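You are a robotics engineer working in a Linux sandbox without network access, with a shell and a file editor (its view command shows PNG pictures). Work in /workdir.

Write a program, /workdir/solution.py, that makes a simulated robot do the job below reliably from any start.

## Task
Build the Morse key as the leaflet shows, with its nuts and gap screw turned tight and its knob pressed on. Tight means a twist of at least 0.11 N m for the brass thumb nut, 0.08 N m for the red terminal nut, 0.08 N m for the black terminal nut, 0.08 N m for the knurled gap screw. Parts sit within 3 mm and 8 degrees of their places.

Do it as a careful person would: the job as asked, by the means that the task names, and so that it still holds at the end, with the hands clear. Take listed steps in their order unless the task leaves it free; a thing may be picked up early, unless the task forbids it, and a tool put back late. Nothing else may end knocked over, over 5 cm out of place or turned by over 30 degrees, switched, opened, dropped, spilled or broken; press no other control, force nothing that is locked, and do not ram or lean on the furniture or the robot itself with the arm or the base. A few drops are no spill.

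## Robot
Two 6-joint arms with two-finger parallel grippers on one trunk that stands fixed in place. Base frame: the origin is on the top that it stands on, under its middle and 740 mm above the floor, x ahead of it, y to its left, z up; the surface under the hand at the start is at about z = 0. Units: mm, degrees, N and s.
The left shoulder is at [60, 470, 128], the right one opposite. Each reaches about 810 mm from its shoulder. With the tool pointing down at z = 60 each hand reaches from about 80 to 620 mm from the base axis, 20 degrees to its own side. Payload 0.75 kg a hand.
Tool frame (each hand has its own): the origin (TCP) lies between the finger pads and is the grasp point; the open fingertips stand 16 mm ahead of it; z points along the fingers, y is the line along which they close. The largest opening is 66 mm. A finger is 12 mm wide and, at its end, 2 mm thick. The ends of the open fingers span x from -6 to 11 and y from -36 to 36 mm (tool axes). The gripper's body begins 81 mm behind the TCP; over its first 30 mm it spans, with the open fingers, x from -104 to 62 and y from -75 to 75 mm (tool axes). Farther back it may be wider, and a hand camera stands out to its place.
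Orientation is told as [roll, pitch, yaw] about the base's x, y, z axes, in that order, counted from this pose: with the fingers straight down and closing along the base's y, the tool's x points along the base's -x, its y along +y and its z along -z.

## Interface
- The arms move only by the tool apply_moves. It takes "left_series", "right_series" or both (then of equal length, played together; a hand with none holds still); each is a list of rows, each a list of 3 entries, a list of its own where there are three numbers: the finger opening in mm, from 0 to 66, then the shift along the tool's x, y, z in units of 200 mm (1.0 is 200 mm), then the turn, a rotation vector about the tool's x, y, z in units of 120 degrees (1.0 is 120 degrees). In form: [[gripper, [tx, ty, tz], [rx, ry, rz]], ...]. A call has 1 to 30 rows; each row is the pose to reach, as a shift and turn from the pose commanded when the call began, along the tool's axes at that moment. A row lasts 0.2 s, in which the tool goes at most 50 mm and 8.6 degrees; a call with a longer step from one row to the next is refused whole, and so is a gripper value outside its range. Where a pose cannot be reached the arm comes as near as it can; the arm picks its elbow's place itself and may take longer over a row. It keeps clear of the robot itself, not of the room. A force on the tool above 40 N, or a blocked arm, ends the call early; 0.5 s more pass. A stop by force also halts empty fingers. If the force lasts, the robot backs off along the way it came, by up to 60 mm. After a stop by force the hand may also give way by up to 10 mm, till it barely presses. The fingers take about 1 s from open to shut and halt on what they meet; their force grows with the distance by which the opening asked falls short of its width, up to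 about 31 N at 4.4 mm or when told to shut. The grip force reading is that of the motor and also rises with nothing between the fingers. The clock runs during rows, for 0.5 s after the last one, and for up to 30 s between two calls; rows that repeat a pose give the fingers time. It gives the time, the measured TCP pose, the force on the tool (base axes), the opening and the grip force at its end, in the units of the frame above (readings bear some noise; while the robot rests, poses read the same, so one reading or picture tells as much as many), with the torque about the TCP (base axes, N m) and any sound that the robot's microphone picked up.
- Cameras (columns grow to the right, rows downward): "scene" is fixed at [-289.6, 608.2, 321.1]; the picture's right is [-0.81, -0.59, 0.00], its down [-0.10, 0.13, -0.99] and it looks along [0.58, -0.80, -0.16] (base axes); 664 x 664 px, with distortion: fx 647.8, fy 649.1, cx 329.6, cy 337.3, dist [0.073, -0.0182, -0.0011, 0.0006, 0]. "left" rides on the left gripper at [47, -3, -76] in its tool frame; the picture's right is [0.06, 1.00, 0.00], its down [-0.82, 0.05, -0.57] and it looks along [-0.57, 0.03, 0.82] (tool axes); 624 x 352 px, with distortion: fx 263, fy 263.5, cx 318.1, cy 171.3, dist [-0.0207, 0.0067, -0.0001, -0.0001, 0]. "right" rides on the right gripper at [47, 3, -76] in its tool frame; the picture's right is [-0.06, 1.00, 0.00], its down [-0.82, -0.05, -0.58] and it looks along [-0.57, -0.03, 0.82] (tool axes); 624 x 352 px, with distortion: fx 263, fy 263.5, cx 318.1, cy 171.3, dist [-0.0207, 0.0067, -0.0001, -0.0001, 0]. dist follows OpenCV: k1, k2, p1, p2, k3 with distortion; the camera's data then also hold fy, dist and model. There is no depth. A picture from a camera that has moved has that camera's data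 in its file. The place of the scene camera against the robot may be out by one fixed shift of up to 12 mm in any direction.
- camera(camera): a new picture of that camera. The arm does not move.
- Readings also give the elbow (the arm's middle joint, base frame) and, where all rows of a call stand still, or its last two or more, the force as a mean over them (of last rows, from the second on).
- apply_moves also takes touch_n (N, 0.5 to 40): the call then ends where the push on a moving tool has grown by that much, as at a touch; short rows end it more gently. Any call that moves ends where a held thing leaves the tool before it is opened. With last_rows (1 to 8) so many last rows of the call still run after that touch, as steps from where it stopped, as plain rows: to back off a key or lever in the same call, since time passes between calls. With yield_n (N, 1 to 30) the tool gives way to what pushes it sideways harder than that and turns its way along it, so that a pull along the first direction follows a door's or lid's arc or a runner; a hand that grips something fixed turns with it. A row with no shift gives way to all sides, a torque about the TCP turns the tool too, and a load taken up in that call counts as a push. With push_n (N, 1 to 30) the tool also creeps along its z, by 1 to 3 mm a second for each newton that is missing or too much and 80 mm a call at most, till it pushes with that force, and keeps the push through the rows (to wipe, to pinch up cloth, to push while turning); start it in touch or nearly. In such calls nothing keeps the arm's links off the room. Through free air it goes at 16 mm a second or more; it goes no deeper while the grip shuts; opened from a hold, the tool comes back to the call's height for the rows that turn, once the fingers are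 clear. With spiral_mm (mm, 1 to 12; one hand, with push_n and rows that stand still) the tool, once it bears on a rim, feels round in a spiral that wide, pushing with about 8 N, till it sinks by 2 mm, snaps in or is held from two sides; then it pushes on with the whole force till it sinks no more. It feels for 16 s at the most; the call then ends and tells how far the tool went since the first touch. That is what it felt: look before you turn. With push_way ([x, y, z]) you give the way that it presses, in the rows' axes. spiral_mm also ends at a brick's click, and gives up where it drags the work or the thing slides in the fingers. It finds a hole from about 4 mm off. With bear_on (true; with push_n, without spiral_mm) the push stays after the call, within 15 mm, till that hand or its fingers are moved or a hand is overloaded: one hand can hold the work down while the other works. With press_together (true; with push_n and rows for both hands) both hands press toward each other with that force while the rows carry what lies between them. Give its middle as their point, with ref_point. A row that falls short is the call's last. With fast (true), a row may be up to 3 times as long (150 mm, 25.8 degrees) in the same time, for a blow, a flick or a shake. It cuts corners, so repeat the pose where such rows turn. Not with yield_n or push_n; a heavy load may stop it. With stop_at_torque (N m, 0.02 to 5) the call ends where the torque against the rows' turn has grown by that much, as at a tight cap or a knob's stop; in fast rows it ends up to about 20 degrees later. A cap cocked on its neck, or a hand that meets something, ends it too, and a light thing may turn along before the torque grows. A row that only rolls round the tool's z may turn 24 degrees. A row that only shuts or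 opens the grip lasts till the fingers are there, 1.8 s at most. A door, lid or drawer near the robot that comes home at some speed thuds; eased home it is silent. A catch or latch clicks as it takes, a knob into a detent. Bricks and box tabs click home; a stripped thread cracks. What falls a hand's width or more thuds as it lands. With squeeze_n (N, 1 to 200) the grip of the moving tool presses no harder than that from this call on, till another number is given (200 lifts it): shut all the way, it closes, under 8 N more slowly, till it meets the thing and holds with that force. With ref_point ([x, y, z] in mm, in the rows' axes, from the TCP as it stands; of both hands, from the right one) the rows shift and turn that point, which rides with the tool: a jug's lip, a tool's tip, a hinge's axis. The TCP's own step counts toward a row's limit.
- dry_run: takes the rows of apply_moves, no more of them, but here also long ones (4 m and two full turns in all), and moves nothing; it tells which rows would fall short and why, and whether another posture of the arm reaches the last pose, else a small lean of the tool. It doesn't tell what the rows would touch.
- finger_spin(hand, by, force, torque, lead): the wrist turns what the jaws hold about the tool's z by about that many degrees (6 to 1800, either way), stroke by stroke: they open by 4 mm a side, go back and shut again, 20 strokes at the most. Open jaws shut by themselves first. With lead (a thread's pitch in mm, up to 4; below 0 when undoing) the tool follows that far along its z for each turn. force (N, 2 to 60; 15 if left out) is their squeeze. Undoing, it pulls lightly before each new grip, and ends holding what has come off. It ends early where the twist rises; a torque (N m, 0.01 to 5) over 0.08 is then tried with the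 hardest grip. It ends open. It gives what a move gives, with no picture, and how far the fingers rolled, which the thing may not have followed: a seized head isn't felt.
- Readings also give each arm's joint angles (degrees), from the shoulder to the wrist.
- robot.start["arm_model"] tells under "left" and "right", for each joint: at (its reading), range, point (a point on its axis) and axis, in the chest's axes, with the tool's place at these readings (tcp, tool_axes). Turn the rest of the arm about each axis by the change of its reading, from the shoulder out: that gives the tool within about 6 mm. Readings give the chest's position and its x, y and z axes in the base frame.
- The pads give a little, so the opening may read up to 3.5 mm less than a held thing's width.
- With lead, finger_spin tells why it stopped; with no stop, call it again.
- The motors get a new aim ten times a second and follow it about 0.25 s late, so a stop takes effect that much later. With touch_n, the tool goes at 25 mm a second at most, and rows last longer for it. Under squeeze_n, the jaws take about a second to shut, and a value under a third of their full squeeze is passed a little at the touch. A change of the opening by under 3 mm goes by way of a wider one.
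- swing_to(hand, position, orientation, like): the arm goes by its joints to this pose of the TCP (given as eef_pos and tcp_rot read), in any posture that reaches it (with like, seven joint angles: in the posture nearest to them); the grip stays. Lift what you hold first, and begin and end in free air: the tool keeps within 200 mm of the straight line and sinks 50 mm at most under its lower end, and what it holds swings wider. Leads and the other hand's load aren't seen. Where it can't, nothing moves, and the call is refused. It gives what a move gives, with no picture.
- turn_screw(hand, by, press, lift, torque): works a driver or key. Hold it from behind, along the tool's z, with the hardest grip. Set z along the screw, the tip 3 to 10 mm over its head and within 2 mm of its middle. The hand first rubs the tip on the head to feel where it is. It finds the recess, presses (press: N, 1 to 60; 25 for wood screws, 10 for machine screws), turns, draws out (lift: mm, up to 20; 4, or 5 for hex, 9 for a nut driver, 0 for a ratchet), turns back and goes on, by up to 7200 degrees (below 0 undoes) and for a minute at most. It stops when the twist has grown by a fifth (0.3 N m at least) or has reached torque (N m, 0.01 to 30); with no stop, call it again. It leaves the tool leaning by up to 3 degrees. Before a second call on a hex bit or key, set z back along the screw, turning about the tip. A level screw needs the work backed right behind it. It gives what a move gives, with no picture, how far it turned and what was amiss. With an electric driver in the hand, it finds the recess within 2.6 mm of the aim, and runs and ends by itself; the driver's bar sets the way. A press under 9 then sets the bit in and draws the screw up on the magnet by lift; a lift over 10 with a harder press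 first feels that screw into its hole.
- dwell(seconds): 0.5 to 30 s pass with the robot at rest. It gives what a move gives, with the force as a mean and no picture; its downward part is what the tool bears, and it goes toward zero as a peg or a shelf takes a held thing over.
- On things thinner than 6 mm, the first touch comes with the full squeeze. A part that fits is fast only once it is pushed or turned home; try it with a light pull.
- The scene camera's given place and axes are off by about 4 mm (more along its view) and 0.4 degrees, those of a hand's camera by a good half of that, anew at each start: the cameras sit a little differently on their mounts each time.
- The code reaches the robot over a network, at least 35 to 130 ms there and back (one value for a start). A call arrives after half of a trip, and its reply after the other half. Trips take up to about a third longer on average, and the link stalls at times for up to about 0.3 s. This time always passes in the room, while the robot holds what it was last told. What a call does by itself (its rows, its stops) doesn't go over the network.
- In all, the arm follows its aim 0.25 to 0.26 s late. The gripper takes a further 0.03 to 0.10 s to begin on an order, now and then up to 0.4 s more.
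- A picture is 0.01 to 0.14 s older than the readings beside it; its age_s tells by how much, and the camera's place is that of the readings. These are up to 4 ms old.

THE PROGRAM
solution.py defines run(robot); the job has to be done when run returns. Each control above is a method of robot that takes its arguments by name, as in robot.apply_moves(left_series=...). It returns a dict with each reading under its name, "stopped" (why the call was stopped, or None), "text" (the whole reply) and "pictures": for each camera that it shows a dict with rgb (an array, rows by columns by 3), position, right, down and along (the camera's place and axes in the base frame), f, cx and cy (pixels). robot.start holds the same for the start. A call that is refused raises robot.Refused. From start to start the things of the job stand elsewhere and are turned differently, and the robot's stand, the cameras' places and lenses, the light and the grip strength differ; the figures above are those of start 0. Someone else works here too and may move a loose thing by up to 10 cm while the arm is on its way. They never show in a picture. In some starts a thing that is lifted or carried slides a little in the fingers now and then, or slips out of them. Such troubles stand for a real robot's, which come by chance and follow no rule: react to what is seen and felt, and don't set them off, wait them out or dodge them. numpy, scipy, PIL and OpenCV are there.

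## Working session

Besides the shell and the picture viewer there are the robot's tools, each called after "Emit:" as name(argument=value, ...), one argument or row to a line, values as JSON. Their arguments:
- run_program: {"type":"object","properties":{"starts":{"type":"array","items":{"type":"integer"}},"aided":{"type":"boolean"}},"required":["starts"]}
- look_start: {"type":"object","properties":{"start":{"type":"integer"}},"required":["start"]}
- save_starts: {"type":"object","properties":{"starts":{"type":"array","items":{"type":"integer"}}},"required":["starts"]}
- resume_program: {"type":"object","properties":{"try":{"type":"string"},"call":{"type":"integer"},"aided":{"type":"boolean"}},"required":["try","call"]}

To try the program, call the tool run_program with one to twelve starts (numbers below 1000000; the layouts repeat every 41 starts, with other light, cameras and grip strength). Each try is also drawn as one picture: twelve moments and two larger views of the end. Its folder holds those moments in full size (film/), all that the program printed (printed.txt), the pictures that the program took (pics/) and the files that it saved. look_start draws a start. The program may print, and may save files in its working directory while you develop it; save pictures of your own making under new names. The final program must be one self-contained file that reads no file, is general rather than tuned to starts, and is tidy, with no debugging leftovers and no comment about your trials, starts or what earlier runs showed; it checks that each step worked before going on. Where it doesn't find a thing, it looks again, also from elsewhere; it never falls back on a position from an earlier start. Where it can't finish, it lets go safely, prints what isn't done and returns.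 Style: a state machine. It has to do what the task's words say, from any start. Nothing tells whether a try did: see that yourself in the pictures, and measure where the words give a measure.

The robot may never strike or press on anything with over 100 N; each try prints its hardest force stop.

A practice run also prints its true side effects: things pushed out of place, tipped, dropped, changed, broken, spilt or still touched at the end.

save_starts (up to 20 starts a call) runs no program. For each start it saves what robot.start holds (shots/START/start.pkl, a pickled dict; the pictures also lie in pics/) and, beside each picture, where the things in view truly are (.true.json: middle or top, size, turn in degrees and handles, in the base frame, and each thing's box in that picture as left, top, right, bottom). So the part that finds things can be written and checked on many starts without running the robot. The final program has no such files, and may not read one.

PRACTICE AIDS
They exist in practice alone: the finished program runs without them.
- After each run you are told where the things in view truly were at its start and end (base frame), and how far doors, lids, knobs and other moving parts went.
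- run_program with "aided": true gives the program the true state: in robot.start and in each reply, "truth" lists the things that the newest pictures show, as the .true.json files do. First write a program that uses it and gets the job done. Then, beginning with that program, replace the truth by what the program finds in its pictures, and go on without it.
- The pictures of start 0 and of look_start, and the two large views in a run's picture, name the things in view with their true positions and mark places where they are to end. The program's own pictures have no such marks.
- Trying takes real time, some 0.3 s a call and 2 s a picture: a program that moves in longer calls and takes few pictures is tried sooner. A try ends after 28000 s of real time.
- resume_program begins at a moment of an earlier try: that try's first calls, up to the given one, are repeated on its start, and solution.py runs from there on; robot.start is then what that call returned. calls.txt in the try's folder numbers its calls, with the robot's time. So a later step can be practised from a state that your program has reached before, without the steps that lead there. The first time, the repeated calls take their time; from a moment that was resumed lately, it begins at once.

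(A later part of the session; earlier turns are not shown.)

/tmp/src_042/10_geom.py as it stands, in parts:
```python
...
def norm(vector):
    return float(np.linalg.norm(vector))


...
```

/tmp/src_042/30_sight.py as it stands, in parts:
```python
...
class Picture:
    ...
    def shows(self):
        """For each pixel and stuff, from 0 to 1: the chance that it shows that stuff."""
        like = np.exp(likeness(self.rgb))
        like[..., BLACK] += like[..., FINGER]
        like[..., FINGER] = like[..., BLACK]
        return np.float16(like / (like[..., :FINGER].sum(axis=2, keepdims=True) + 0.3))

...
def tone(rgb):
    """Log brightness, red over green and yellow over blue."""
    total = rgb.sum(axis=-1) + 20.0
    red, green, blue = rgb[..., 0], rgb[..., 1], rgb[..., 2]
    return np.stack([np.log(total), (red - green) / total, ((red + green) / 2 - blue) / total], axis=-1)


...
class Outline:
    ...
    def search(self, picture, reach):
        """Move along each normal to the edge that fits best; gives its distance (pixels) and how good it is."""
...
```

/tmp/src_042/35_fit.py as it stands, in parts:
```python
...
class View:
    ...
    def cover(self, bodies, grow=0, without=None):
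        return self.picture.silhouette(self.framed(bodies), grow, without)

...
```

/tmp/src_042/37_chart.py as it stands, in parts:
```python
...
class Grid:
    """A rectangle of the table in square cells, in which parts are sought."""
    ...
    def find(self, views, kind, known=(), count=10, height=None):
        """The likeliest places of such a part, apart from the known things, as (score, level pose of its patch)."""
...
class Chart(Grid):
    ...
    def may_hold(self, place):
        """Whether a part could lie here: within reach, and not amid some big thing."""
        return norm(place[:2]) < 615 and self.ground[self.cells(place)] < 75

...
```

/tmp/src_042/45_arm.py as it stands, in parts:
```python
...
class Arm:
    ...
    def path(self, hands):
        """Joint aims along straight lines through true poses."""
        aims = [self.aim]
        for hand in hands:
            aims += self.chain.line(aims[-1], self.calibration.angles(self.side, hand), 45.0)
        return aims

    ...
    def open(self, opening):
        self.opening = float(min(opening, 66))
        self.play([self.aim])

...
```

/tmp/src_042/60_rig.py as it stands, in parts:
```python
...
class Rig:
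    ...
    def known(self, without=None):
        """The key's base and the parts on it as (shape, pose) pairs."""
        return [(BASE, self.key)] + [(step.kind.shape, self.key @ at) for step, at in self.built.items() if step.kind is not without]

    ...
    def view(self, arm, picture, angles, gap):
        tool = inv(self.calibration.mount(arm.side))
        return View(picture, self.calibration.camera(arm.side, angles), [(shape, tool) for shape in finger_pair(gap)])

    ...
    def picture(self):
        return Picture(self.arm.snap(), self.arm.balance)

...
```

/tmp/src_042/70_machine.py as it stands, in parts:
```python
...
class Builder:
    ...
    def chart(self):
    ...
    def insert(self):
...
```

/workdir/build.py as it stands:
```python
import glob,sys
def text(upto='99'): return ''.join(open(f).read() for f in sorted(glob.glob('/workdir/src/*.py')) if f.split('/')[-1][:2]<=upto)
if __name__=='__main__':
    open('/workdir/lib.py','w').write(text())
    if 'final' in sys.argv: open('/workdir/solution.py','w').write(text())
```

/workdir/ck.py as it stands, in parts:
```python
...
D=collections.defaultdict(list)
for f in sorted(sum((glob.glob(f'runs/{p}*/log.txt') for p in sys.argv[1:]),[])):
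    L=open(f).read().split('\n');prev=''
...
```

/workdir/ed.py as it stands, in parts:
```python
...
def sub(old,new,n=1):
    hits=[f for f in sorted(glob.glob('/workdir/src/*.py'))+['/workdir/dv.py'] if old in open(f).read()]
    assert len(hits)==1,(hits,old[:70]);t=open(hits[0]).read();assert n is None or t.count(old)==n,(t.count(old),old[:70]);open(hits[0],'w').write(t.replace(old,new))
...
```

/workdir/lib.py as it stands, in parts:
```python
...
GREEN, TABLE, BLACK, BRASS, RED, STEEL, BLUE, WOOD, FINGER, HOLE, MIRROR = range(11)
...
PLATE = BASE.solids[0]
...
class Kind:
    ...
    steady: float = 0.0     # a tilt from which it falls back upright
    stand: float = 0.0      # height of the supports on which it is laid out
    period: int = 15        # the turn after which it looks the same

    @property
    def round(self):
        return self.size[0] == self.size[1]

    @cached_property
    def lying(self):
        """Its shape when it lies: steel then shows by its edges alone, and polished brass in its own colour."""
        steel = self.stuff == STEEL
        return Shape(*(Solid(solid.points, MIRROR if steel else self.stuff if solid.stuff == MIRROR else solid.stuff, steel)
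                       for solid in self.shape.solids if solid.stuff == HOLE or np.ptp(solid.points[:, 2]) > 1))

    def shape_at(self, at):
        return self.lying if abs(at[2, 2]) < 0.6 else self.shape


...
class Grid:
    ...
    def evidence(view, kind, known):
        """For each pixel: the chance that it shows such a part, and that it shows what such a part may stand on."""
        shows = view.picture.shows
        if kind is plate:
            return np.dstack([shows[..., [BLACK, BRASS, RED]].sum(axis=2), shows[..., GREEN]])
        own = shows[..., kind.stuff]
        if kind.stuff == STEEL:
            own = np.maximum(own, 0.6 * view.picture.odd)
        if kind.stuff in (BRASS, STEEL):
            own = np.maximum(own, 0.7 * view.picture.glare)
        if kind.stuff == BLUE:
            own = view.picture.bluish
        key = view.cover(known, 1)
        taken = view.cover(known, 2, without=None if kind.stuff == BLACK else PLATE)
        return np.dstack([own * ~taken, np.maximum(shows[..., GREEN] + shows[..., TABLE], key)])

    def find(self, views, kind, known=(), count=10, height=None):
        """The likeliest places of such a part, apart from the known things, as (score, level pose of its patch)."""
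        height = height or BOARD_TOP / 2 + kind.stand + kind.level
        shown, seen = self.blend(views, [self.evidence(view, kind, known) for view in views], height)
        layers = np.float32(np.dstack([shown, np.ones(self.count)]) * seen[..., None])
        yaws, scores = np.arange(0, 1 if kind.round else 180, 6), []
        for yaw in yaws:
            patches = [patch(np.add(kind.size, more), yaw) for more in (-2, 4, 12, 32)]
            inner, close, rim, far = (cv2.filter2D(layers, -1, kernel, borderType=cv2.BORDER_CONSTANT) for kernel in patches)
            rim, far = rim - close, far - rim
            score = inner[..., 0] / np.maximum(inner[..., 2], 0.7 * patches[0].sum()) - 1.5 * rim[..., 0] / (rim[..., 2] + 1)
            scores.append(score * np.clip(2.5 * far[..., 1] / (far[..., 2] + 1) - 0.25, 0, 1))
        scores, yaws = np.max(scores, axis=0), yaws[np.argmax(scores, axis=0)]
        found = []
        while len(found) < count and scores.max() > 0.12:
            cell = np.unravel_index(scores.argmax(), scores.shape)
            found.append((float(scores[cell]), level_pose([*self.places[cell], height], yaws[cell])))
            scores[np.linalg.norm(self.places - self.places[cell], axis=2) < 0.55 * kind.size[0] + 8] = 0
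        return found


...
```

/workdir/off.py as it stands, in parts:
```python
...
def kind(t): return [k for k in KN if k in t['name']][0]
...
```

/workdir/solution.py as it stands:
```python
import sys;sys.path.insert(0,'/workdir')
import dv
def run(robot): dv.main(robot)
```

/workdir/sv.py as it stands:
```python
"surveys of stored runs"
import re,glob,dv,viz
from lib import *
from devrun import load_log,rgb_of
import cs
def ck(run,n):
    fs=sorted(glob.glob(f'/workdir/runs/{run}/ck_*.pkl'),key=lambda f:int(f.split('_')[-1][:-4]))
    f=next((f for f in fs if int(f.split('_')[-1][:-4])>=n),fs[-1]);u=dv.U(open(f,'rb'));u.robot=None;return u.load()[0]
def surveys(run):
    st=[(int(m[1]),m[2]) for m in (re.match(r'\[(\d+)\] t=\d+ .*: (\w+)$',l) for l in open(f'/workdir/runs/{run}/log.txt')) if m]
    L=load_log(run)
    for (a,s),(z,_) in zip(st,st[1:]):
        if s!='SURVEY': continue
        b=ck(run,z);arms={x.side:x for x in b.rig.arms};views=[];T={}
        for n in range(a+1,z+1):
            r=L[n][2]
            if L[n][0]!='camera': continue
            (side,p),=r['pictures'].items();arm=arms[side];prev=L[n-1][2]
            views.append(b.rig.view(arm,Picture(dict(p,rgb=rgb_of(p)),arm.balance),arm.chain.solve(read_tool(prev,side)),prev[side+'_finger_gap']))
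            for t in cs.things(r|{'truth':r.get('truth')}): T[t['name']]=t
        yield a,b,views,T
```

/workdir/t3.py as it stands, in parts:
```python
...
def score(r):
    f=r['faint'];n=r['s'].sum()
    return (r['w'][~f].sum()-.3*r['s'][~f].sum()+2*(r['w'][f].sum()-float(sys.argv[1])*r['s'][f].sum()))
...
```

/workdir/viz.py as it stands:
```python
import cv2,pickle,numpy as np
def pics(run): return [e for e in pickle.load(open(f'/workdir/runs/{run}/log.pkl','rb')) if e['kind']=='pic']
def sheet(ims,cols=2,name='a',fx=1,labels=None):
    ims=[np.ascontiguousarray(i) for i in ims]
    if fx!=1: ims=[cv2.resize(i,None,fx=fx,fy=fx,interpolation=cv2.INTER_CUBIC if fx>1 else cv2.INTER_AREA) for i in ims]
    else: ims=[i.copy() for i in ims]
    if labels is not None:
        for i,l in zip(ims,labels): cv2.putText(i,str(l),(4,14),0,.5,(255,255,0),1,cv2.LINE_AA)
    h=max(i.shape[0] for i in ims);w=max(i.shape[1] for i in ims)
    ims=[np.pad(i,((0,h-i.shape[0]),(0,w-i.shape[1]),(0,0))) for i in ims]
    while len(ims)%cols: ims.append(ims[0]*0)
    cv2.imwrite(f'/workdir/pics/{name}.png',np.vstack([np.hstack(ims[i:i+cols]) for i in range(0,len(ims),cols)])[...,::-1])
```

```bash
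cd /workdir; export OMP_NUM_THREADS=1 OPENBLAS_NUM_THREADS=1; cat > t26.py <<'E'
"rank of the true steel parts in the first survey, for variants of the evidence"
from sv import *
import sys,pickle
old=Grid.evidence
def paper(pic):
    if not hasattr(pic,'_p'):
        t=tone(pic.rgb);white=np.uint8((t[...,0]>6.1)&(pic.shows[...,STEEL]>0.5))
        _,lab,st,_=cv2.connectedComponentsWithStats(white)
        big=st[:,2:4].max(axis=1)>70;big[0]=False;pic._p=cv2.dilate(np.uint8(big[lab]),np.ones((3,3)))>0
    return pic._p
def v1(view,kind,known):
    e=old(view,kind,known);p=paper(view.picture);return np.dstack([e[...,0]*~p,np.maximum(e[...,1],0.5*p)])
def v2(view,kind,known):
    e=old(view,kind,known);p=paper(view.picture);return np.dstack([e[...,0]*~p,e[...,1]])
def v3(view,kind,known):
    e=v2(view,kind,known);e[...,0]*=1-0.6*view.picture.shows[...,TABLE];return e
V=dict(old=old,v1=v1,v2=v2,v3=v3)
runs=[r.split('/')[-1] for p in sys.argv[1:] for r in sorted(glob.glob(f'runs/{p}*'))]
for run in runs:
    try: S=list(surveys(run))
    except Exception as e: print(run,'skip',str(e)[:50]);continue
    for a,b,views,T in S:
        if not T: continue
        for kind,nm in((stud,'stud'),(gap_screw,'gap')):
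            if not any(s.kind is kind for s in b.todo): continue
            t=[v for k,v in T.items() if nm in k]
            if not t: continue
            c=np.array(t[0]['centre']);oth=np.array([v['centre'][:2] for k,v in T.items() if nm not in k and any(q in k for q in cs.KN) and 'morse' not in k]);out=[]
            for n,f in V.items():
                Grid.evidence=staticmethod(f);F=[(s,at[:2,3]) for s,at in b.rig.chart.find(views,kind,b.rig.known()) if b.rig.chart.may_hold(at[:3,3])]
                tr=max([s for s,p in F if norm(p-c[:2])<22],default=0);gh=[s for s,p in F if norm(p-c[:2])>=22 and np.linalg.norm(oth-p,axis=1).min()>22]
                out.append(f'{n} {tr:.2f}/{max(gh,default=0):.2f} r{sum(g>tr for g in gh)}')
            print(run[:3],run[9:],a,nm,c[:2].astype(int),'t',t[0]['tilt'],' | '.join(out),flush=True)
E
(python3 t26.py 042 035 > /tmp/a1.txt 2>&1 & python3 t26.py 038 030 031 > /tmp/a2.txt 2>&1; wait); cat /tmp/a1.txt /tmp/a2.txt | cut -c1-150 | head -150
```

```text
042 293 0 stud [434  48] t 0 old 0.61/0.43 r0 | v1 0.61/0.34 r0 | v2 0.61/0.34 r0 | v3 0.61/0.38 r0
042 293 0 gap [ 254 -303] t 0 old 0.88/0.35 r0 | v1 0.88/0.38 r0 | v2 0.88/0.38 r0 | v3 0.88/0.41 r0
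042 299 0 stud [237 185] t 0 old 0.95/0.41 r0 | v1 0.95/0.31 r0 | v2 0.95/0.31 r0 | v3 0.95/0.31 r0
042 299 0 gap [ 208 -344] t 0 old 0.71/0.34 r0 | v1 0.71/0.00 r0 | v2 0.71/0.27 r0 | v3 0.82/0.27 r0
042 302 0 stud [268  -8] t 0 old 0.67/0.44 r0 | v1 0.67/0.26 r0 | v2 0.67/0.26 r0 | v3 0.67/0.23 r0
042 302 0 gap [170 -84] t 0 old 0.62/0.28 r0 | v1 0.62/0.26 r0 | v2 0.62/0.26 r0 | v3 0.63/0.23 r0
042 303 0 stud [ 179 -206] t 0 old 0.89/0.42 r0 | v1 0.89/0.30 r0 | v2 0.89/0.30 r0 | v3 0.88/0.30 r0
042 303 0 gap [ 260 -126] t 0 old 0.95/0.33 r0 | v1 0.95/0.26 r0 | v2 0.95/0.26 r0 | v3 0.95/0.26 r0
042 304 0 stud [227  77] t 0 old 0.68/0.54 r0 | v1 0.68/0.28 r0 | v2 0.68/0.28 r0 | v3 0.68/0.28 r0
042 304 0 gap [ 322 -243] t 0 old 0.90/0.38 r0 | v1 0.90/0.30 r0 | v2 0.90/0.30 r0 | v3 0.90/0.30 r0
042 304 342 gap [ 322 -243] t 0 old 0.91/0.41 r0 | v1 0.91/0.29 r0 | v2 0.91/0.25 r0 | v3 0.91/0.27 r0
042 306 0 stud [468  35] t 0 old 0.56/0.51 r0 | v1 0.56/0.52 r0 | v2 0.56/0.52 r0 | v3 0.56/0.55 r0
042 306 0 gap [ 182 -239] t 0 old 0.94/0.44 r0 | v1 0.94/0.44 r0 | v2 0.94/0.44 r0 | v3 0.95/0.44 r0
042 307 0 stud [233  27] t 0 old 0.55/0.44 r0 | v1 0.55/0.32 r0 | v2 0.55/0.32 r0 | v3 0.55/0.34 r0
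042 307 0 gap [ 227 -142] t 0 old 0.84/0.31 r0 | v1 0.84/0.31 r0 | v2 0.84/0.31 r0 | v3 0.86/0.30 r0
042 307 333 gap [ 227 -142] t 0 old 0.87/0.33 r0 | v1 0.87/0.30 r0 | v2 0.87/0.27 r0 | v3 0.89/0.25 r0
042 308 0 stud [232 181] t 0 old 0.93/0.50 r0 | v1 0.93/0.30 r0 | v2 0.93/0.30 r0 | v3 0.93/0.32 r0
042 308 0 gap [276 -69] t 0 old 0.84/0.39 r0 | v1 0.84/0.26 r0 | v2 0.84/0.26 r0 | v3 0.84/0.27 r0
042 309 0 stud [ 116 -123] t 0 old 0.82/0.46 r0 | v1 0.82/0.32 r0 | v2 0.82/0.32 r0 | v3 0.83/0.35 r0
042 309 0 gap [539 -69] t 0 old 0.00/0.29 r6 | v1 0.39/0.30 r0 | v2 0.39/0.30 r0 | v3 0.47/0.30 r0
042 309 490 gap [539 -69] t 0 old 0.00/0.36 r7 | v1 0.48/0.26 r0 | v2 0.48/0.26 r0 | v3 0.57/0.26 r0
042 309 597 gap [539 -69] t 0 old 0.26/0.27 r3 | v1 0.52/0.27 r0 | v2 0.52/0.27 r0 | v3 0.61/0.26 r0
042 309 662 gap [539 -69] t 0 old 0.00/0.42 r8 | v1 0.00/0.47 r7 | v2 0.21/0.47 r6 | v3 0.33/0.54 r1
042 309 773 gap [539 -69] t 0 old 0.39/0.47 r1 | v1 0.67/0.38 r0 | v2 0.67/0.37 r0 | v3 0.78/0.37 r0
042 310 0 stud [355  63] t 0 old 0.73/0.43 r0 | v1 0.73/0.30 r0 | v2 0.73/0.30 r0 | v3 0.73/0.32 r0
042 310 0 gap [180 -51] t 0 old 0.62/0.33 r0 | v1 0.62/0.28 r0 | v2 0.62/0.28 r0 | v3 0.64/0.28 r0
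035 209 0 stud [370 133] t 0 old 0.81/0.49 r0 | v1 0.81/0.31 r0 | v2 0.81/0.31 r0 | v3 0.81/0.31 r0
035 209 0 gap [ 262 -366] t 0 old 0.50/0.35 r0 | v1 0.50/0.26 r0 | v2 0.50/0.26 r0 | v3 0.70/0.26 r0
035 212 0 stud [522 -99] t 0 old 0.43/0.46 r1 | v1 0.49/0.46 r0 | v2 0.49/0.46 r0 | v3 0.57/0.49 r0
035 212 0 gap [ 203 -210] t 0 old 0.78/0.34 r0 | v1 0.78/0.34 r0 | v2 0.78/0.34 r0 | v3 0.85/0.35 r0
035 212 93 stud [522 -99] t 0 old 0.59/0.50 r0 | v1 0.59/0.34 r0 | v2 0.59/0.34 r0 | v3 0.68/0.34 r0
035 212 93 gap [ 203 -210] t 0 old 0.75/0.39 r0 | v1 0.75/0.32 r0 | v2 0.75/0.32 r0 | v3 0.84/0.32 r0
035 214 0 stud [487 183] t 0 old 0.89/0.48 r0 | v1 0.89/0.39 r0 | v2 0.89/0.39 r0 | v3 0.89/0.47 r0
035 214 0 gap [ 520 -263] t 0 old 0.74/0.33 r0 | v1 0.74/0.32 r0 | v2 0.74/0.28 r0 | v3 0.83/0.28 r0
035 215 0 stud [348 194] t 0 old 0.91/0.48 r0 | v1 0.91/0.27 r0 | v2 0.91/0.27 r0 | v3 0.91/0.27 r0
035 215 0 gap [ 179 -252] t 0 old 0.90/0.35 r0 | v1 0.90/0.29 r0 | v2 0.90/0.27 r0 | v3 0.92/0.27 r0
038 246 0 stud [217  -4] t 0 old 0.62/0.42 r0 | v1 0.44/0.28 r0 | v2 0.44/0.28 r0 | v3 0.50/0.28 r0
038 246 0 gap [ 397 -237] t 0 old 0.79/0.34 r0 | v1 0.79/0.27 r0 | v2 0.79/0.27 r0 | v3 0.79/0.29 r0
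038 247 0 stud [192   5] t 180 old 0.67/0.39 r0 | v1 0.67/0.29 r0 | v2 0.67/0.29 r0 | v3 0.72/0.29 r0
038 247 0 gap [ 219 -134] t 0 old 0.65/0.36 r0 | v1 0.39/0.28 r0 | v2 0.39/0.28 r0 | v3 0.42/0.28 r0
038 247 168 stud [295 -67] t 90 old 0.54/0.41 r0 | v1 0.54/0.31 r0 | v2 0.54/0.31 r0 | v3 0.54/0.31 r0
038 247 168 gap [ 219 -134] t 0 old 0.64/0.42 r0 | v1 0.22/0.31 r2 | v2 0.22/0.31 r2 | v3 0.26/0.31 r2
038 247 232 stud [295 -67] t 90 old 0.67/0.49 r0 | v1 0.67/0.35 r0 | v2 0.67/0.35 r0 | v3 0.68/0.35 r0
038 247 232 gap [ 219 -134] t 0 old 0.86/0.34 r0 | v1 0.86/0.34 r0 | v2 0.86/0.34 r0 | v3 0.88/0.29 r0
038 247 309 stud [295 -68] t 90 old 0.56/0.43 r0 | v1 0.56/0.43 r0 | v2 0.56/0.43 r0 | v3 0.53/0.42 r0
038 247 309 gap [ 219 -135] t 0 old 0.52/0.32 r0 | v1 0.32/0.32 r0 | v2 0.32/0.32 r0 | v3 0.33/0.31 r0
038 247 372 stud [293 -85] t 0 old 0.78/0.50 r0 | v1 0.78/0.44 r0 | v2 0.78/0.44 r0 | v3 0.78/0.32 r0
038 247 372 gap [ 219 -135] t 0 old 0.66/0.40 r0 | v1 0.00/0.32 r2 | v2 0.00/0.32 r7 | v3 0.00/0.32 r8
038 247 1045 gap [ 219 -134] t 0 old 0.66/0.38 r0 | v1 0.00/0.27 r5 | v2 0.21/0.27 r4 | v3 0.25/0.27 r2
038 247 1083 gap [ 219 -134] t 0 old 0.85/0.34 r0 | v1 0.85/0.34 r0 | v2 0.85/0.34 r0 | v3 0.86/0.26 r0
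038 247 1117 gap [ 219 -134] t 0 old 0.47/0.35 r0 | v1 0.36/0.42 r1 | v2 0.36/0.42 r1 | v3 0.37/0.42 r1
038 247 1160 gap [ 219 -134] t 0 old 0.69/0.40 r0 | v1 0.00/0.30 r3 | v2 0.00/0.30 r6 | v3 0.23/0.30 r5
038 247 1215 gap [ 219 -134] t 0 old 0.65/0.37 r0 | v1 0.00/0.26 r5 | v2 0.00/0.26 r4 | v3 0.25/0.26 r3
038 247 1254 gap [ 219 -134] t 0 old 0.84/0.37 r0 | v1 0.84/0.37 r0 | v2 0.84/0.37 r0 | v3 0.86/0.26 r0
038 247 1295 gap [ 219 -134] t 0 old 0.48/0.34 r0 | v1 0.28/0.31 r2 | v2 0.28/0.31 r2 | v3 0.29/0.32 r1
038 247 1335 gap [ 219 -134] t 0 old 0.69/0.43 r0 | v1 0.00/0.30 r3 | v2 0.00/0.30 r6 | v3 0.00/0.30 r6
038 249 0 stud [419  44] t 0 old 0.74/0.42 r0 | v1 0.74/0.31 r0 | v2 0.74/0.31 r0 | v3 0.74/0.31 r0
038 249 0 gap [ 200 -269] t 0 old 0.73/0.33 r0 | v1 0.73/0.29 r0 | v2 0.73/0.29 r0 | v3 0.84/0.29 r0
038 259 0 stud [548 -70] t 90 old 0.00/0.41 r6 | v1 0.00/0.27 r5 | v2 0.00/0.27 r6 | v3 0.00/0.27 r6
038 259 0 gap [ 446 -319] t 0 old 0.86/0.33 r0 | v1 0.86/0.29 r0 | v2 0.86/0.28 r0 | v3 0.86/0.28 r0
038 259 103 stud [548 -70] t 90 old 0.33/0.50 r2 | v1 0.33/0.27 r0 | v2 0.33/0.27 r0 | v3 0.35/0.28 r0
038 259 103 gap [ 446 -319] t 0 old 0.89/0.36 r0 | v1 0.89/0.30 r0 | v2 0.89/0.30 r0 | v3 0.89/0.30 r0
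038 260 0 stud [485 184] t 0 old 0.91/0.46 r0 | v1 0.91/0.32 r0 | v2 0.91/0.32 r0 | v3 0.91/0.32 r0
038 260 0 gap [ 198 -267] t 0 old 0.79/0.40 r0 | v1 0.79/0.29 r0 | v2 0.79/0.29 r0 | v3 0.87/0.28 r0
038 260 341 gap [ 198 -267] t 0 old 0.78/0.39 r0 | v1 0.78/0.30 r0 | v2 0.78/0.30 r0 | v3 0.86/0.27 r0
038 264 0 stud [512 155] t 0 old 0.77/0.49 r0 | v1 0.77/0.35 r0 | v2 0.77/0.35 r0 | v3 0.78/0.35 r0
038 264 0 gap [ 266 -175] t 0 old 0.92/0.43 r0 | v1 0.92/0.30 r0 | v2 0.92/0.30 r0 | v3 0.92/0.31 r0
038 264 681 gap [368   6] t 0 old 0.00/0.42 r5 | v1 0.00/0.27 r2 | v2 0.00/0.27 r3 | v3 0.17/0.27 r5
038 264 868 gap [368   6] t 0 old 0.00/0.30 r6 | v1 0.00/0.26 r5 | v2 0.00/0.26 r6 | v3 0.00/0.26 r7
038 264 954 gap [368   6] t 0 old 0.00/0.42 r7 | v1 0.00/0.46 r7 | v2 0.00/0.46 r7 | v3 0.00/0.48 r6
038 264 997 gap [368   6] t 0 old 0.00/0.50 r6 | v1 0.00/0.45 r2 | v2 0.00/0.45 r5 | v3 0.00/0.49 r5
038 264 1092 gap [369   7] t 0 old 0.00/0.40 r6 | v1 0.00/0.30 r5 | v2 0.00/0.30 r5 | v3 0.19/0.30 r4
038 264 1205 gap [369   7] t 0 old 0.00/0.27 r6 | v1 0.00/0.26 r5 | v2 0.00/0.26 r6 | v3 0.00/0.22 r7
038 272 0 stud [367 106] t 0 old 0.85/0.50 r0 | v1 0.85/0.28 r0 | v2 0.85/0.28 r0 | v3 0.85/0.29 r0
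038 272 0 gap [183  20] t 0 old 0.61/0.41 r0 | v1 0.61/0.32 r0 | v2 0.61/0.32 r0 | v3 0.66/0.32 r0
038 283 0 stud [452 187] t 0 old 0.85/0.43 r0 | v1 0.85/0.43 r0 | v2 0.85/0.43 r0 | v3 0.85/0.47 r0
038 283 0 gap [ 200 -228] t 0 old 0.82/0.31 r0 | v1 0.82/0.31 r0 | v2 0.82/0.31 r0 | v3 0.87/0.32 r0
030_start100 skip 'file'
030_start108 skip 'file'
030_start119 skip [Errno 2] No such file or directory: '/workdir/run
030_start83 skip [Errno 2] No such file or directory: '/workdir/run
030_start84 skip [Errno 2] No such file or directory: '/workdir/run
030_start92 skip [Errno 2] No such file or directory: '/workdir/run
030_start95 skip [Errno 2] No such file or directory: '/workdir/run
030_start98 skip [Errno 2] No such file or directory: '/workdir/run
031_start124 skip 'file'
031_start125 skip [Errno 2] No such file or directory: '/workdir/run
031_start136 skip [Errno 2] No such file or directory: '/workdir/run
031_start137 skip 'file'
031_start141 skip 'file'
031_start149 skip 'file'
```

```bash
cd /workdir; export OMP_NUM_THREADS=1 OPENBLAS_NUM_THREADS=1; cat > t27.py <<'E'
import glob,re,collections,numpy as np
R=collections.defaultdict(list)
for f in sorted(glob.glob('/workdir/runs/0[234]*/log.txt')):
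    if f.split('/')[3]<'029': continue
    want=None
    for l in open(f):
        m=re.match(r'\[\d+\] t=\d+ (.*): (\w+)',l)
        if m: want,st=m[1],m[2]
        m=re.search(r'\[(\d+)\] seen s(-?\d+) q(\S+) d .*? c \[(.*?)\] tilt (\d+) .*true \[(.*?)\] z0 \S+ tilt (\d+)',l)
        if m and want in('gap screw','contact stud') and st=='GRASP':
            c=np.array(m[4].split(),float);d=np.linalg.norm(c[:2]-np.array(m[6].split(','),float)[:2]);ly=45<int(m[5])<135;tl=45<int(m[7])<135
            if ly: R[want,'true' if d<12 and tl else 'wrongway' if d<20 else 'ghost'].append((int(m[2]),float(m[3]),f.split('/')[3][:3]+'/'+f.split('/')[3][9:]))
for k in sorted(R): print(k,len(R[k]),' '.join(f'{s}/{q:.2f}' for s,q,_ in sorted(R[k])),set(r for *_,r in R[k]))
E
python3 t27.py | cut -c1-900; cat t21.py t22.py | head -60
```

```text
('contact stud', 'ghost') 90 -5/0.00 -4/0.01 -4/0.02 -3/0.03 -3/0.04 -2/0.04 -2/0.04 -1/0.05 -1/0.05 -1/0.05 -1/0.05 -1/0.06 -1/0.06 0/0.06 0/0.06 0/0.06 0/0.06 0/0.06 0/0.06 1/0.07 1/0.07 1/0.07 1/0.07 1/0.07 1/0.07 1/0.08 2/0.07 2/0.08 2/0.08 2/0.08 2/0.08 2/0.08 2/0.08 2/0.08 2/0.08 3/0.08 3/0.09 3/0.09 3/0.09 3/0.10 3/0.10 3/0.10 4/0.09 4/0.10 4/0.10 4/0.10 4/0.10 4/0.10 5/0.10 5/0.10 6/0.11 6/0.13 6/0.13 6/0.13 6/0.13 7/0.10 7/0.13 7/0.13 7/0.13 7/0.14 8/0.12 8/0.14 8/0.15 8/0.16 9/0.14 9/0.14 9/0.14 9/0.15 9/0.16 10/0.14 10/0.16 10/0.16 10/0.17 11/0.14 11/0.17 11/0.18 12/0.16 12/0.20 13/0.19 13/0.20 13/0.20 13/0.20 14/0.18 14/0.18 14/0.20 14/0.21 14/0.23 15/0.19 15/0.19 16/0.23 {'038/247', '030/84', '031/136', '030/95', '031/137', '031/124'}
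('contact stud', 'true') 54 -1/0.05 2/0.08 4/0.11 5/0.12 5/0.12 6/0.12 6/0.12 6/0.13 6/0.16 7/0.12 7/0.13 7/0.13 7/0.16 7/0.18 8/0.13 8/0.14 8/0.18 8/0.18 8/0.20 9/0.14 9/0.14 9/0.16 9/0.16 10/0.16 10/0.16 10/0.17 10/0.17 11/0.15 11/0.16 11/0.17 11/0.18 13/0.17 13/0.18 14/0.16 14/0.18 15/0.20 15/0.22 16/0.22 16/0.23 18/0.17 18/0.20 18/0.20 19/0.21 19/0.22 19/0.22 19/0.22 19/0.24 20/0.22 20/0.26 20/0.26 21/0.23 21/0.23 22/0.21 22/0.25 {'038/247', '031/136', '030/95', '039/247', '038/259'}
('gap screw', 'ghost') 134 -10/0.01 -9/0.01 -9/0.01 -9/0.01 -9/0.01 -8/0.01 -8/0.02 -7/0.02 -6/0.02 -6/0.03 -6/0.03 -6/0.03 -6/0.03 -5/0.03 -5/0.03 -5/0.03 -5/0.03 -5/0.03 -5/0.03 -5/0.04 -4/0.03 -4/0.03 -4/0.03 -4/0.04 -3/0.04 -3/0.04 -3/0.04 -3/0.04 -3/0.04 -3/0.04 -3/0.04 -3/0.05 -3/0.05 -2/0.04 -2/0.04 -2/0.05 -2/0.05 -2/0.05 -2/0.05 -2/0.05 -2/0.05 -1/0.05 -1/0.05 -1/0.05 -1/0.05 -1/0.05 -1/0.06 -1/0.06 -1/0.06 0/0.06 0/0.06 0/0.06 0/0.06 0/0.06 1/0.06 1/0.06 1/0.06 1/0.06 1/0.07 1/0.07 1/0.07 1/0.07 2/0.07 2/0.07 2/0.07 2/0.07 2/0.07 2/0.07 2/0.08 3/0.07 3/0.07 3/0.08 3/0.08 3/0.08 3/0.08 3/0.08 4/0.08 4/0.08 4/0.08 4/0.08 4/0.08 4/0.08 4/0.09 5/0.08 5/0.08 5/0.08 5/0.09 5/0.09 5/0.09 5/0.09 6/0.09 6/0.09 6/0.09 6/0.09 6/0.10 6/0.10 7/0.10 7/0.10 7/0.10 7/0.10 7/0.10 7/0.11 8/0.10 8/0.10 8/0.10 8/0.10 8/0.10 8/0.10 9/0.10 9/0.11 9/0.11 9/0.11 9/0.12 10/0.11 10/0.11 10/0.12 10/0.12 
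('gap screw', 'true') 16 2/0.07 6/0.10 7/0.10 9/0.10 10/0.11 10/0.12 11/0.11 11/0.11 12/0.13 13/0.13 18/0.17 22/0.16 22/0.19 22/0.20 23/0.16 23/0.16 {'031/136', '031/125'}
"stud: beliefs per tilt"
from cs import *
from t17 import ch
import viz,sys,time
from dataclasses import replace
ims=[];lab=[]
K2=replace(stud,tilts=(0,90,160,180))
for c in cases(sys.argv[1]):
    K=STEPS[c['step']].kind
    if K is not stud or c['held'] or c['state'] not in('SEEK','GRASP'): continue
    t=true_of(c,K,c['hand'][:3,3])
    if t is None: continue
    v=view_of(c);p=v.pixels(t[0])
    if not v.picture.holds(p,-10) or norm(t[0]-v.camera[:3,3])>230: continue
    kn=known_of(c);ar=sightings_around(v,K,t[0],14,kn)
    if not ar: continue
    at=ar[0][1];spot=at[:3,3];floor,uns=floor_under(v,K,spot,ch,kn[0][1]);out=[]
    for tilt in (0,90,160,180):
        lying=0<tilt<170;g=[Part(K,resting(K,tilt,y,floor,v,spot),spread_of([2,2,uns,1,1,12 if lying else .1])).seen(v,kn) for y in (range(0,360,30) if lying else [0])]
        b=max(g,key=lambda p:p.score);out.append(f'{tilt}:{b.score:3.0f}/{belief(v,b):3.0f}')
    print(c['run'][9:],c['n'],c['state'][:2],f'd{norm(t[0]-v.camera[:3,3]):.0f} true {t[1]:3d}',' '.join(out))
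    if t[1]>20: ims.append(cv2.resize(overlay(v,[],kn,box=[*(p-25).clip(0),*((p-25).clip(0)+50)],fx=4),(160,160)));lab.append(f"{c['n']}:{t[1]}")
viz.sheet(ims[:40],8,labels=lab[:40])
"stud/gap screw: merit with the yaw chosen by score or by belief, for true parts and ghosts"
from cs import *
from t17 import ch
import sys,collections
R=collections.defaultdict(list)
for c in cases(sys.argv[1]):
    K=STEPS[c['step']].kind
    if K.stuff!=STEEL or c['held'] or c['state']!='SEEK': continue
    v=view_of(c);kn=known_of(c);spot=v.at_height(v.camera[:3,3]+v.camera[:3,2]*100,15)
    for s,at in sightings_around(v,K,spot,70,kn)[:3]:
        t=true_of(c,K,at[:3,3]);d=norm((t[0]-at[:3,3])[:2]) if t else 99
        if 10<d<25 or (d<10 and not 45<t[1]<135): continue
        floor,uns=floor_under(v,K,at[:3,3],ch,kn[0][1])
        g=[Part(K,resting(K,90,y,floor,v,at[:3,3]),spread_of([2,2,uns,1,1,12])).seen(v,kn) for y in range(0,360,30)]
        B=[belief(v,p) for p in g];i=int(np.argmax([p.score for p in g]));j=int(np.argmax(B))
        R[K.name,'true' if d<10 else 'label' if at[0,3]<245 and -135<at[1,3]<0 and at[0,3]>205 else 'ghost'].append((round(B[i]),round(B[j])))
for k,v in R.items(): print(k,len(v),'\n old',sorted(a for a,b in v)[::-1][:45],'\n new',sorted(b for a,b in v)[::-1][:45])
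```

```bash
cd /workdir; export OMP_NUM_THREADS=1 OPENBLAS_NUM_THREADS=1; cat ed.py | head -30; cat > /tmp/e1.py <<'E'
import sys;sys.path.insert(0,'/workdir')
from ed import *
sub('''    @cached_property
    def bluish(self):''','''    @cached_property
    def paper(self):
        """The pixels of white areas that are larger than any steel part."""
        white = np.uint8((tone(self.rgb)[..., 0] > 6.1) & (self.shows[..., STEEL] > 0.5))
        _, labels, boxes, _ = cv2.connectedComponentsWithStats(white)
        return cv2.dilate(white * (boxes[:, 2:4].max(axis=1) > 70)[labels], np.ones((3, 3))) > 0

    @cached_property
    def bluish(self):''')
sub('''        """For each pixel: the chance that it shows such a part, and that it shows what such a part may stand on."""
        shows = view.picture.shows
''','''        """For each pixel: one or two measures of the chance that it shows such a part, and last that it shows a floor."""
        picture, shows = view.picture, view.picture.shows
''')
sub('''        if kind.stuff == STEEL:
            own = np.maximum(own, 0.6 * view.picture.odd)
        if kind.stuff in (BRASS, STEEL):
            own = np.maximum(own, 0.7 * view.picture.glare)
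        if kind.stuff == BLUE:
            own = view.picture.bluish
        key = view.cover(known, 1)
        taken = view.cover(known, 2, without=None if kind.stuff == BLACK else PLATE)
        return np.dstack([own * ~taken, np.maximum(shows[..., GREEN] + shows[..., TABLE], key)])
''','''        if kind.stuff in (BRASS, STEEL):
            own = np.maximum(own, 0.7 * picture.glare)
        if kind.stuff == STEEL:
            own = np.maximum(own, 0.6 * picture.odd) * (1 - 0.6 * shows[..., TABLE])
        if kind.stuff == BLUE:
            own = picture.bluish
        own = own * ~view.cover(known, 2, without=None if kind.stuff == BLACK else PLATE)
        measures = [own * ~picture.paper, 0.75 * own] if kind.stuff == STEEL else [own]
        return np.dstack(measures + [np.maximum(shows[..., GREEN] + shows[..., TABLE], view.cover(known, 1))])
''')
sub('''            score = inner[..., 0] / np.maximum(inner[..., 2], 0.7 * patches[0].sum()) - 1.5 * rim[..., 0] / (rim[..., 2] + 1)
            scores.append(score * np.clip(2.5 * far[..., 1] / (far[..., 2] + 1) - 0.25, 0, 1))
''','''            score = inner / np.maximum(inner[..., -1:], 0.7 * patches[0].sum()) - 1.5 * rim / (rim[..., -1:] + 1)
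            scores.append(score[..., :-2].max(axis=2) * np.clip(2.5 * far[..., -2] / (far[..., -1] + 1) - 0.25, 0, 1))
''')
E
python3 /tmp/e1.py; python3 build.py; sed -i 's/^V=dict.*/V=dict(new=old)/' t26.py; (python3 t26.py 042 035 > /tmp/a1.txt 2>&1 & python3 t26.py 038 > /tmp/a2.txt 2>&1; wait); cat /tmp/a1.txt /tmp/a2.txt | awk '{printf "%s; ", $0} NR%3==0{print ""}' | cut -c1-200 | head -40
```

```text
import glob
def sub(old,new,n=1):
    hits=[f for f in sorted(glob.glob('/workdir/src/*.py'))+['/workdir/dv.py'] if old in open(f).read()]
    assert len(hits)==1,(hits,old[:70]);t=open(hits[0]).read();assert n is None or t.count(old)==n,(t.count(old),old[:70]);open(hits[0],'w').write(t.replace(old,new))
def func(file,name,new,indent='    '):
    "replace a whole def (with decorators kept) by new text"
    f=glob.glob(f'/workdir/src/{file}*.py')[0];L=open(f).read().split('\n');a=[i for i,l in enumerate(L) if l.startswith(f'{indent}def {name}(')];assert len(a)==1,(name,a);a=a[0];b=a+1
    while b<len(L) and (not L[b].strip() or L[b].startswith(indent+' ')): b+=1
    while not L[b-1].strip(): b-=1
    if not new.strip(): b+=1
    L[a:b]=new.strip('\n').split('\n') if new.strip() else [];open(f,'w').write('\n'.join(L))
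042 293 0 stud [434  48] t 0 new 0.61/0.38 r0; 042 293 0 gap [ 254 -303] t 0 new 0.88/0.41 r0; 042 299 0 stud [237 185] t 0 new 0.95/0.34 r0; 
042 299 0 gap [ 208 -344] t 0 new 0.82/0.27 r0; 042 302 0 stud [268  -8] t 0 new 0.67/0.35 r0; 042 302 0 gap [170 -84] t 0 new 0.63/0.23 r0; 
042 303 0 stud [ 179 -206] t 0 new 0.88/0.35 r0; 042 303 0 gap [ 260 -126] t 0 new 0.95/0.27 r0; 042 304 0 stud [227  77] t 0 new 0.68/0.42 r0; 
042 304 0 gap [ 322 -243] t 0 new 0.90/0.32 r0; 042 304 342 gap [ 322 -243] t 0 new 0.91/0.33 r0; 042 306 0 stud [468  35] t 0 new 0.56/0.55 r0; 
042 306 0 gap [ 182 -239] t 0 new 0.95/0.44 r0; 042 307 0 stud [233  27] t 0 new 0.55/0.34 r0; 042 307 0 gap [ 227 -142] t 0 new 0.86/0.30 r0; 
042 307 333 gap [ 227 -142] t 0 new 0.89/0.27 r0; 042 308 0 stud [232 181] t 0 new 0.93/0.40 r0; 042 308 0 gap [276 -69] t 0 new 0.84/0.33 r0; 
042 309 0 stud [ 116 -123] t 0 new 0.83/0.37 r0; 042 309 0 gap [539 -69] t 0 new 0.47/0.30 r0; 042 309 490 gap [539 -69] t 0 new 0.57/0.29 r0; 
042 309 597 gap [539 -69] t 0 new 0.61/0.26 r0; 042 309 662 gap [539 -69] t 0 new 0.33/0.54 r1; 042 309 773 gap [539 -69] t 0 new 0.78/0.37 r0; 
042 310 0 stud [355  63] t 0 new 0.73/0.35 r0; 042 310 0 gap [180 -51] t 0 new 0.64/0.28 r0; 035 209 0 stud [370 133] t 0 new 0.81/0.39 r0; 
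035 209 0 gap [ 262 -366] t 0 new 0.70/0.30 r0; 035 212 0 stud [522 -99] t 0 new 0.57/0.49 r0; 035 212 0 gap [ 203 -210] t 0 new 0.85/0.35 r0; 
035 212 93 stud [522 -99] t 0 new 0.68/0.40 r0; 035 212 93 gap [ 203 -210] t 0 new 0.84/0.32 r0; 035 214 0 stud [487 183] t 0 new 0.89/0.47 r0; 
035 214 0 gap [ 520 -263] t 0 new 0.83/0.28 r0; 035 215 0 stud [348 194] t 0 new 0.91/0.39 r0; 035 215 0 gap [ 179 -252] t 0 new 0.92/0.30 r0; 
038 246 0 stud [217  -4] t 0 new 0.51/0.34 r0; 038 246 0 gap [ 397 -237] t 0 new 0.79/0.29 r0; 038 247 0 stud [192   5] t 180 new 0.72/0.32 r0; 
038 247 0 gap [ 219 -134] t 0 new 0.51/0.29 r0; 038 247 168 stud [295 -67] t 90 new 0.54/0.35 r0; 038 247 168 gap [ 219 -134] t 0 new 0.51/0.34 r0; 
038 247 232 stud [295 -67] t 90 new 0.68/0.39 r0; 038 247 232 gap [ 219 -134] t 0 new 0.88/0.29 r0; 038 247 309 stud [295 -68] t 90 new 0.53/0.42 r0; 
038 247 309 gap [ 219 -135] t 0 new 0.42/0.31 r0; 038 247 372 stud [293 -85] t 0 new 0.78/0.38 r0; 038 247 372 gap [ 219 -135] t 0 new 0.53/0.32 r0; 
038 247 1045 gap [ 219 -134] t 0 new 0.53/0.30 r0; 038 247 1083 gap [ 219 -134] t 0 new 0.86/0.26 r0; 038 247 1117 gap [ 219 -134] t 0 new 0.38/0.42 r1; 
038 247 1160 gap [ 219 -134] t 0 new 0.55/0.31 r0; 038 247 1215 gap [ 219 -134] t 0 new 0.52/0.30 r0; 038 247 1254 gap [ 219 -134] t 0 new 0.86/0.26 r0; 
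038 247 1295 gap [ 219 -134] t 0 new 0.38/0.32 r0; 038 247 1335 gap [ 219 -134] t 0 new 0.54/0.33 r0; 038 249 0 stud [419  44] t 0 new 0.74/0.36 r0; 
038 249 0 gap [ 200 -269] t 0 new 0.84/0.29 r0; 038 259 0 stud [548 -70] t 90 new 0.00/0.34 r6; 038 259 0 gap [ 446 -319] t 0 new 0.86/0.28 r0; 
038 259 103 stud [548 -70] t 90 new 0.35/0.41 r1; 038 259 103 gap [ 446 -319] t 0 new 0.89/0.30 r0; 038 260 0 stud [485 184] t 0 new 0.91/0.38 r0; 
038 260 0 gap [ 198 -267] t 0 new 0.87/0.33 r0; 038 260 341 gap [ 198 -267] t 0 new 0.86/0.32 r0; 038 264 0 stud [512 155] t 0 new 0.78/0.40 r0; 
038 264 0 gap [ 266 -175] t 0 new 0.92/0.35 r0; 038 264 681 gap [368   6] t 0 new 0.00/0.34 r7; 038 264 868 gap [368   6] t 0 new 0.00/0.26 r7; 
038 264 954 gap [368   6] t 0 new 0.00/0.48 r6; 038 264 997 gap [368   6] t 0 new 0.00/0.49 r6; 038 264 1092 gap [369   7] t 0 new 0.00/0.34 r7; 
038 264 1205 gap [369   7] t 0 new 0.00/0.22 r7; 038 272 0 stud [367 106] t 0 new 0.85/0.39 r0; 038 272 0 gap [183  20] t 0 new 0.66/0.32 r0; 
038 283 0 stud [452 187] t 0 new 0.85/0.47 r0; 038 283 0 gap [ 200 -228] t 0 new 0.87/0.32 r0; 
```

```bash
cd /workdir; cat lg.sh; W=170 N=45 ./lg.sh 042_start307 505 560; echo ------; W=170 N=45 ./lg.sh 042_start309 355 400
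```

```text
#!/bin/bash
# lg.sh RUN FROM TO : log lines between two call numbers
awk -v a=$2 -v b=$3 '{ if (match($0,/^ *\[[0-9]+\]/)) { s=substr($0,RSTART,RLENGTH); gsub(/[^0-9]/,"",s); n=s+0 } if (n>=a && n<=b) print }' /workdir/runs/$1/log.txt | grep -v -E "${4:-^$}" | sed -E 's/  +/ /g; s/\[ /[/g; s/\.0([],])/\1/g; s/ d \[[^]]*\]//' | cut -c1-${W:-150} | head -${N:-60}
 [508] settle x4 miss [-0.1 0.3 2.3] P-3 lead -9 tilt 1.0 r58
 [509] shut gap 17.4
 [510] roll 0.08 stop False at 149 gap 16.8 Tz 0.02 tips [-14.7 27.1 57.3]
 [515] settle x3 miss [0.2 -0.1 4.4] P-5 lead -11 tilt 1.2 r57
 [516] shut gap 18.1
 [517] roll 0.08 stop False at 149 gap 17.9 Tz 0.02 tips [-17. 27.5 55.9]
 [524] settle x3 miss [-0. 0.5 -0. ] P0 lead -4 tilt 0.5 r58
 [526] settle x2 miss [0.2 0.4 -0. ] P1 lead -4 tilt 0.6 r58
 [527] shut gap 17.7
 [528] roll 0.08 stop False at 150 gap 16.8 Tz 0.04 tips [-17.3 27.7 58.8]
 [535] settle x5 miss [0.4 0.5 4.9] P-4 lead -9 tilt 1.0 r58
 [536] shut gap 25.7
brass thumb nut: it isn't between the fingers
[538] t=797 brass thumb nut: CHECK
 [539] base q0.36 n923 [-0. 0.6 0.3] 
 lever q0.55 n277 [9.6 0.6 36. ] [0.1 0.1 0.2]
 [539] seen s8 q0.14 c [383.2 -44.2 73.8] tilt 1 key [-16.6 29.6 58. ] true [377, -44, 71] z0 64.0 tilt 0 yaw -75.0
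 [539] seen s7 q0.15 c [389.5 -45.2 75.8] tilt 6 key [-15. 36. 60.] true [377, -44, 71] z0 64.0 tilt 0 yaw -75.0
[539] t=797 brass thumb nut: TIGHTEN
 [541] base q0.40 n987 [-0.1 -0.1 -0.2] 
 lever q0.54 n330 [9.6 0.4 36. ] [-0. 0. 0.1]
 [545] settle x2 miss [0.1 0.6 -0.6] P-1 lead -4 tilt 0.6 r58
 [547] settle x2 miss [-0.3 0.2 -0.6] P0 lead -3 tilt 0.6 r58
 [548] shut gap 17.9
 [550] roll 0.08 stop True at 136 gap 16.9 Tz -0.14 tips [-16.6 28. 59.1]
 [555] settle x3 miss [0.3 -0.2 0. ] P-6 lead -4 tilt 0.6 r58
 [556] shut gap 17.5
 [558] roll 0.15 stop True at -29 gap 17.2 Tz -0.01 tips [-15.1 28. 60.2]
------
 [356] bear_down x3 miss [0.3 0.7 2.9] P-1 lead -4 tilt 1.3 r65
 [359] bear_down x3 miss [0.4 0.4 0.2] P8 lead -0 tilt 1.2 r66
 push -2 z 86.4 P0 lead -9 tilt 1.2
[362] t=513 brass thumb nut: CHECK
 [363] base q0.41 n980 [-0. -0.2 0.1] 
 lever q0.42 n313 [9.6 0.3 36. ] [0. 0. -0.1]
 [363] seen s1 q0.10 c [382.5 -42.4 74.2] tilt 2 key [-16. 29.9 58.4] true [377, -44, 75] z0 68.0 tilt 0 yaw -38.0
 [363] seen s7 q0.17 c [384.9 -43.9 71.8] tilt 9 key [-14. 33.5 56.1] true [377, -44, 75] z0 68.0 tilt 0 yaw -38.0
 [366] base q0.54 n563 [-0.1 0.3 0.2] 
 lever q0.48 n531 [9.8 0.1 35.7] [-0.9 0.4 -0.2]
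 [367] base q0.52 n567 [0. 0. -0.1] 
 lever q0.47 n531 [9.8 0.1 35.7] [-0.9 0.4 -0.3]
 [367] seen s10 q0.29 c [380.3 -42.5 75.2] tilt 1 key [-16.3 27.9 59.4] true [377, -44, 75] z0 68.0 tilt 0 yaw -38.0
 [367] seen s12 q0.30 c [380.2 -41.9 76.9] tilt 3 key [-16.5 27.8 61. ] true [377, -44, 75] z0 68.0 tilt 0 yaw -38.0
[367] t=524 brass thumb nut: TIGHTEN
 [370] base q0.44 n1066 [-0.2 0. -0. ] 
 lever q0.53 n323 [9.3 0.2 36. ] [0. 0. -0.]
 [374] settle x2 miss [0.2 -0.1 -0.4] P0 lead -4 tilt 0.6 r55
 [376] settle x2 miss [0.2 0. 0.8] P-1 lead -5 tilt 0.7 r56
 [377] shut gap 16.5
 [378] roll 0.08 stop False at 149 gap 16.4 Tz 0.0 tips [-15.9 27.8 58.2]
 [384] settle x4 miss [0.7 -0.2 5.4] P-4 lead -9 tilt 0.8 r56
 [385] shut gap 24.5
brass thumb nut: it isn't between the fingers
[387] t=559 brass thumb nut: CHECK
 [388] base q0.41 n1034 [0.2 -0.1 0.1] 
 lever q0.54 n271 [9.4 0.3 36. ] [0.2 0. -0.1]
 [388] seen s12 q0.19 c [380.2 -42.7 74.8] tilt 1 key [-16.1 27.8 59. ] true [377, -44, 75] z0 68.0 tilt 0 yaw 19.0
 [388] seen s2 q0.11 c [384.8 -42.8 71.8] tilt 7 key [-16. 31.7 56. ] true [377, -44, 75] z0 68.0 tilt 0 yaw 19.0
[388] t=559 brass thumb nut: TIGHTEN
 [390] base q0.44 n1069 [-0.3 0.4 0.1] 
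 lever q0.52 n325 [9.3 0.2 36. ] [0. 0. 0.]
 [394] settle x2 miss [-0.6 0.2 -1.1] P0 lead -3 tilt 0.5 r55
 [395] settle x1 miss [-0. 0.7 0. ] P0 lead -5 tilt 0.6 r56
 [396] shut gap 17.9
 [397] roll 0.08 stop False at 149 gap 17.9 Tz 0.09 tips [-15.2 28. 58.8]
```

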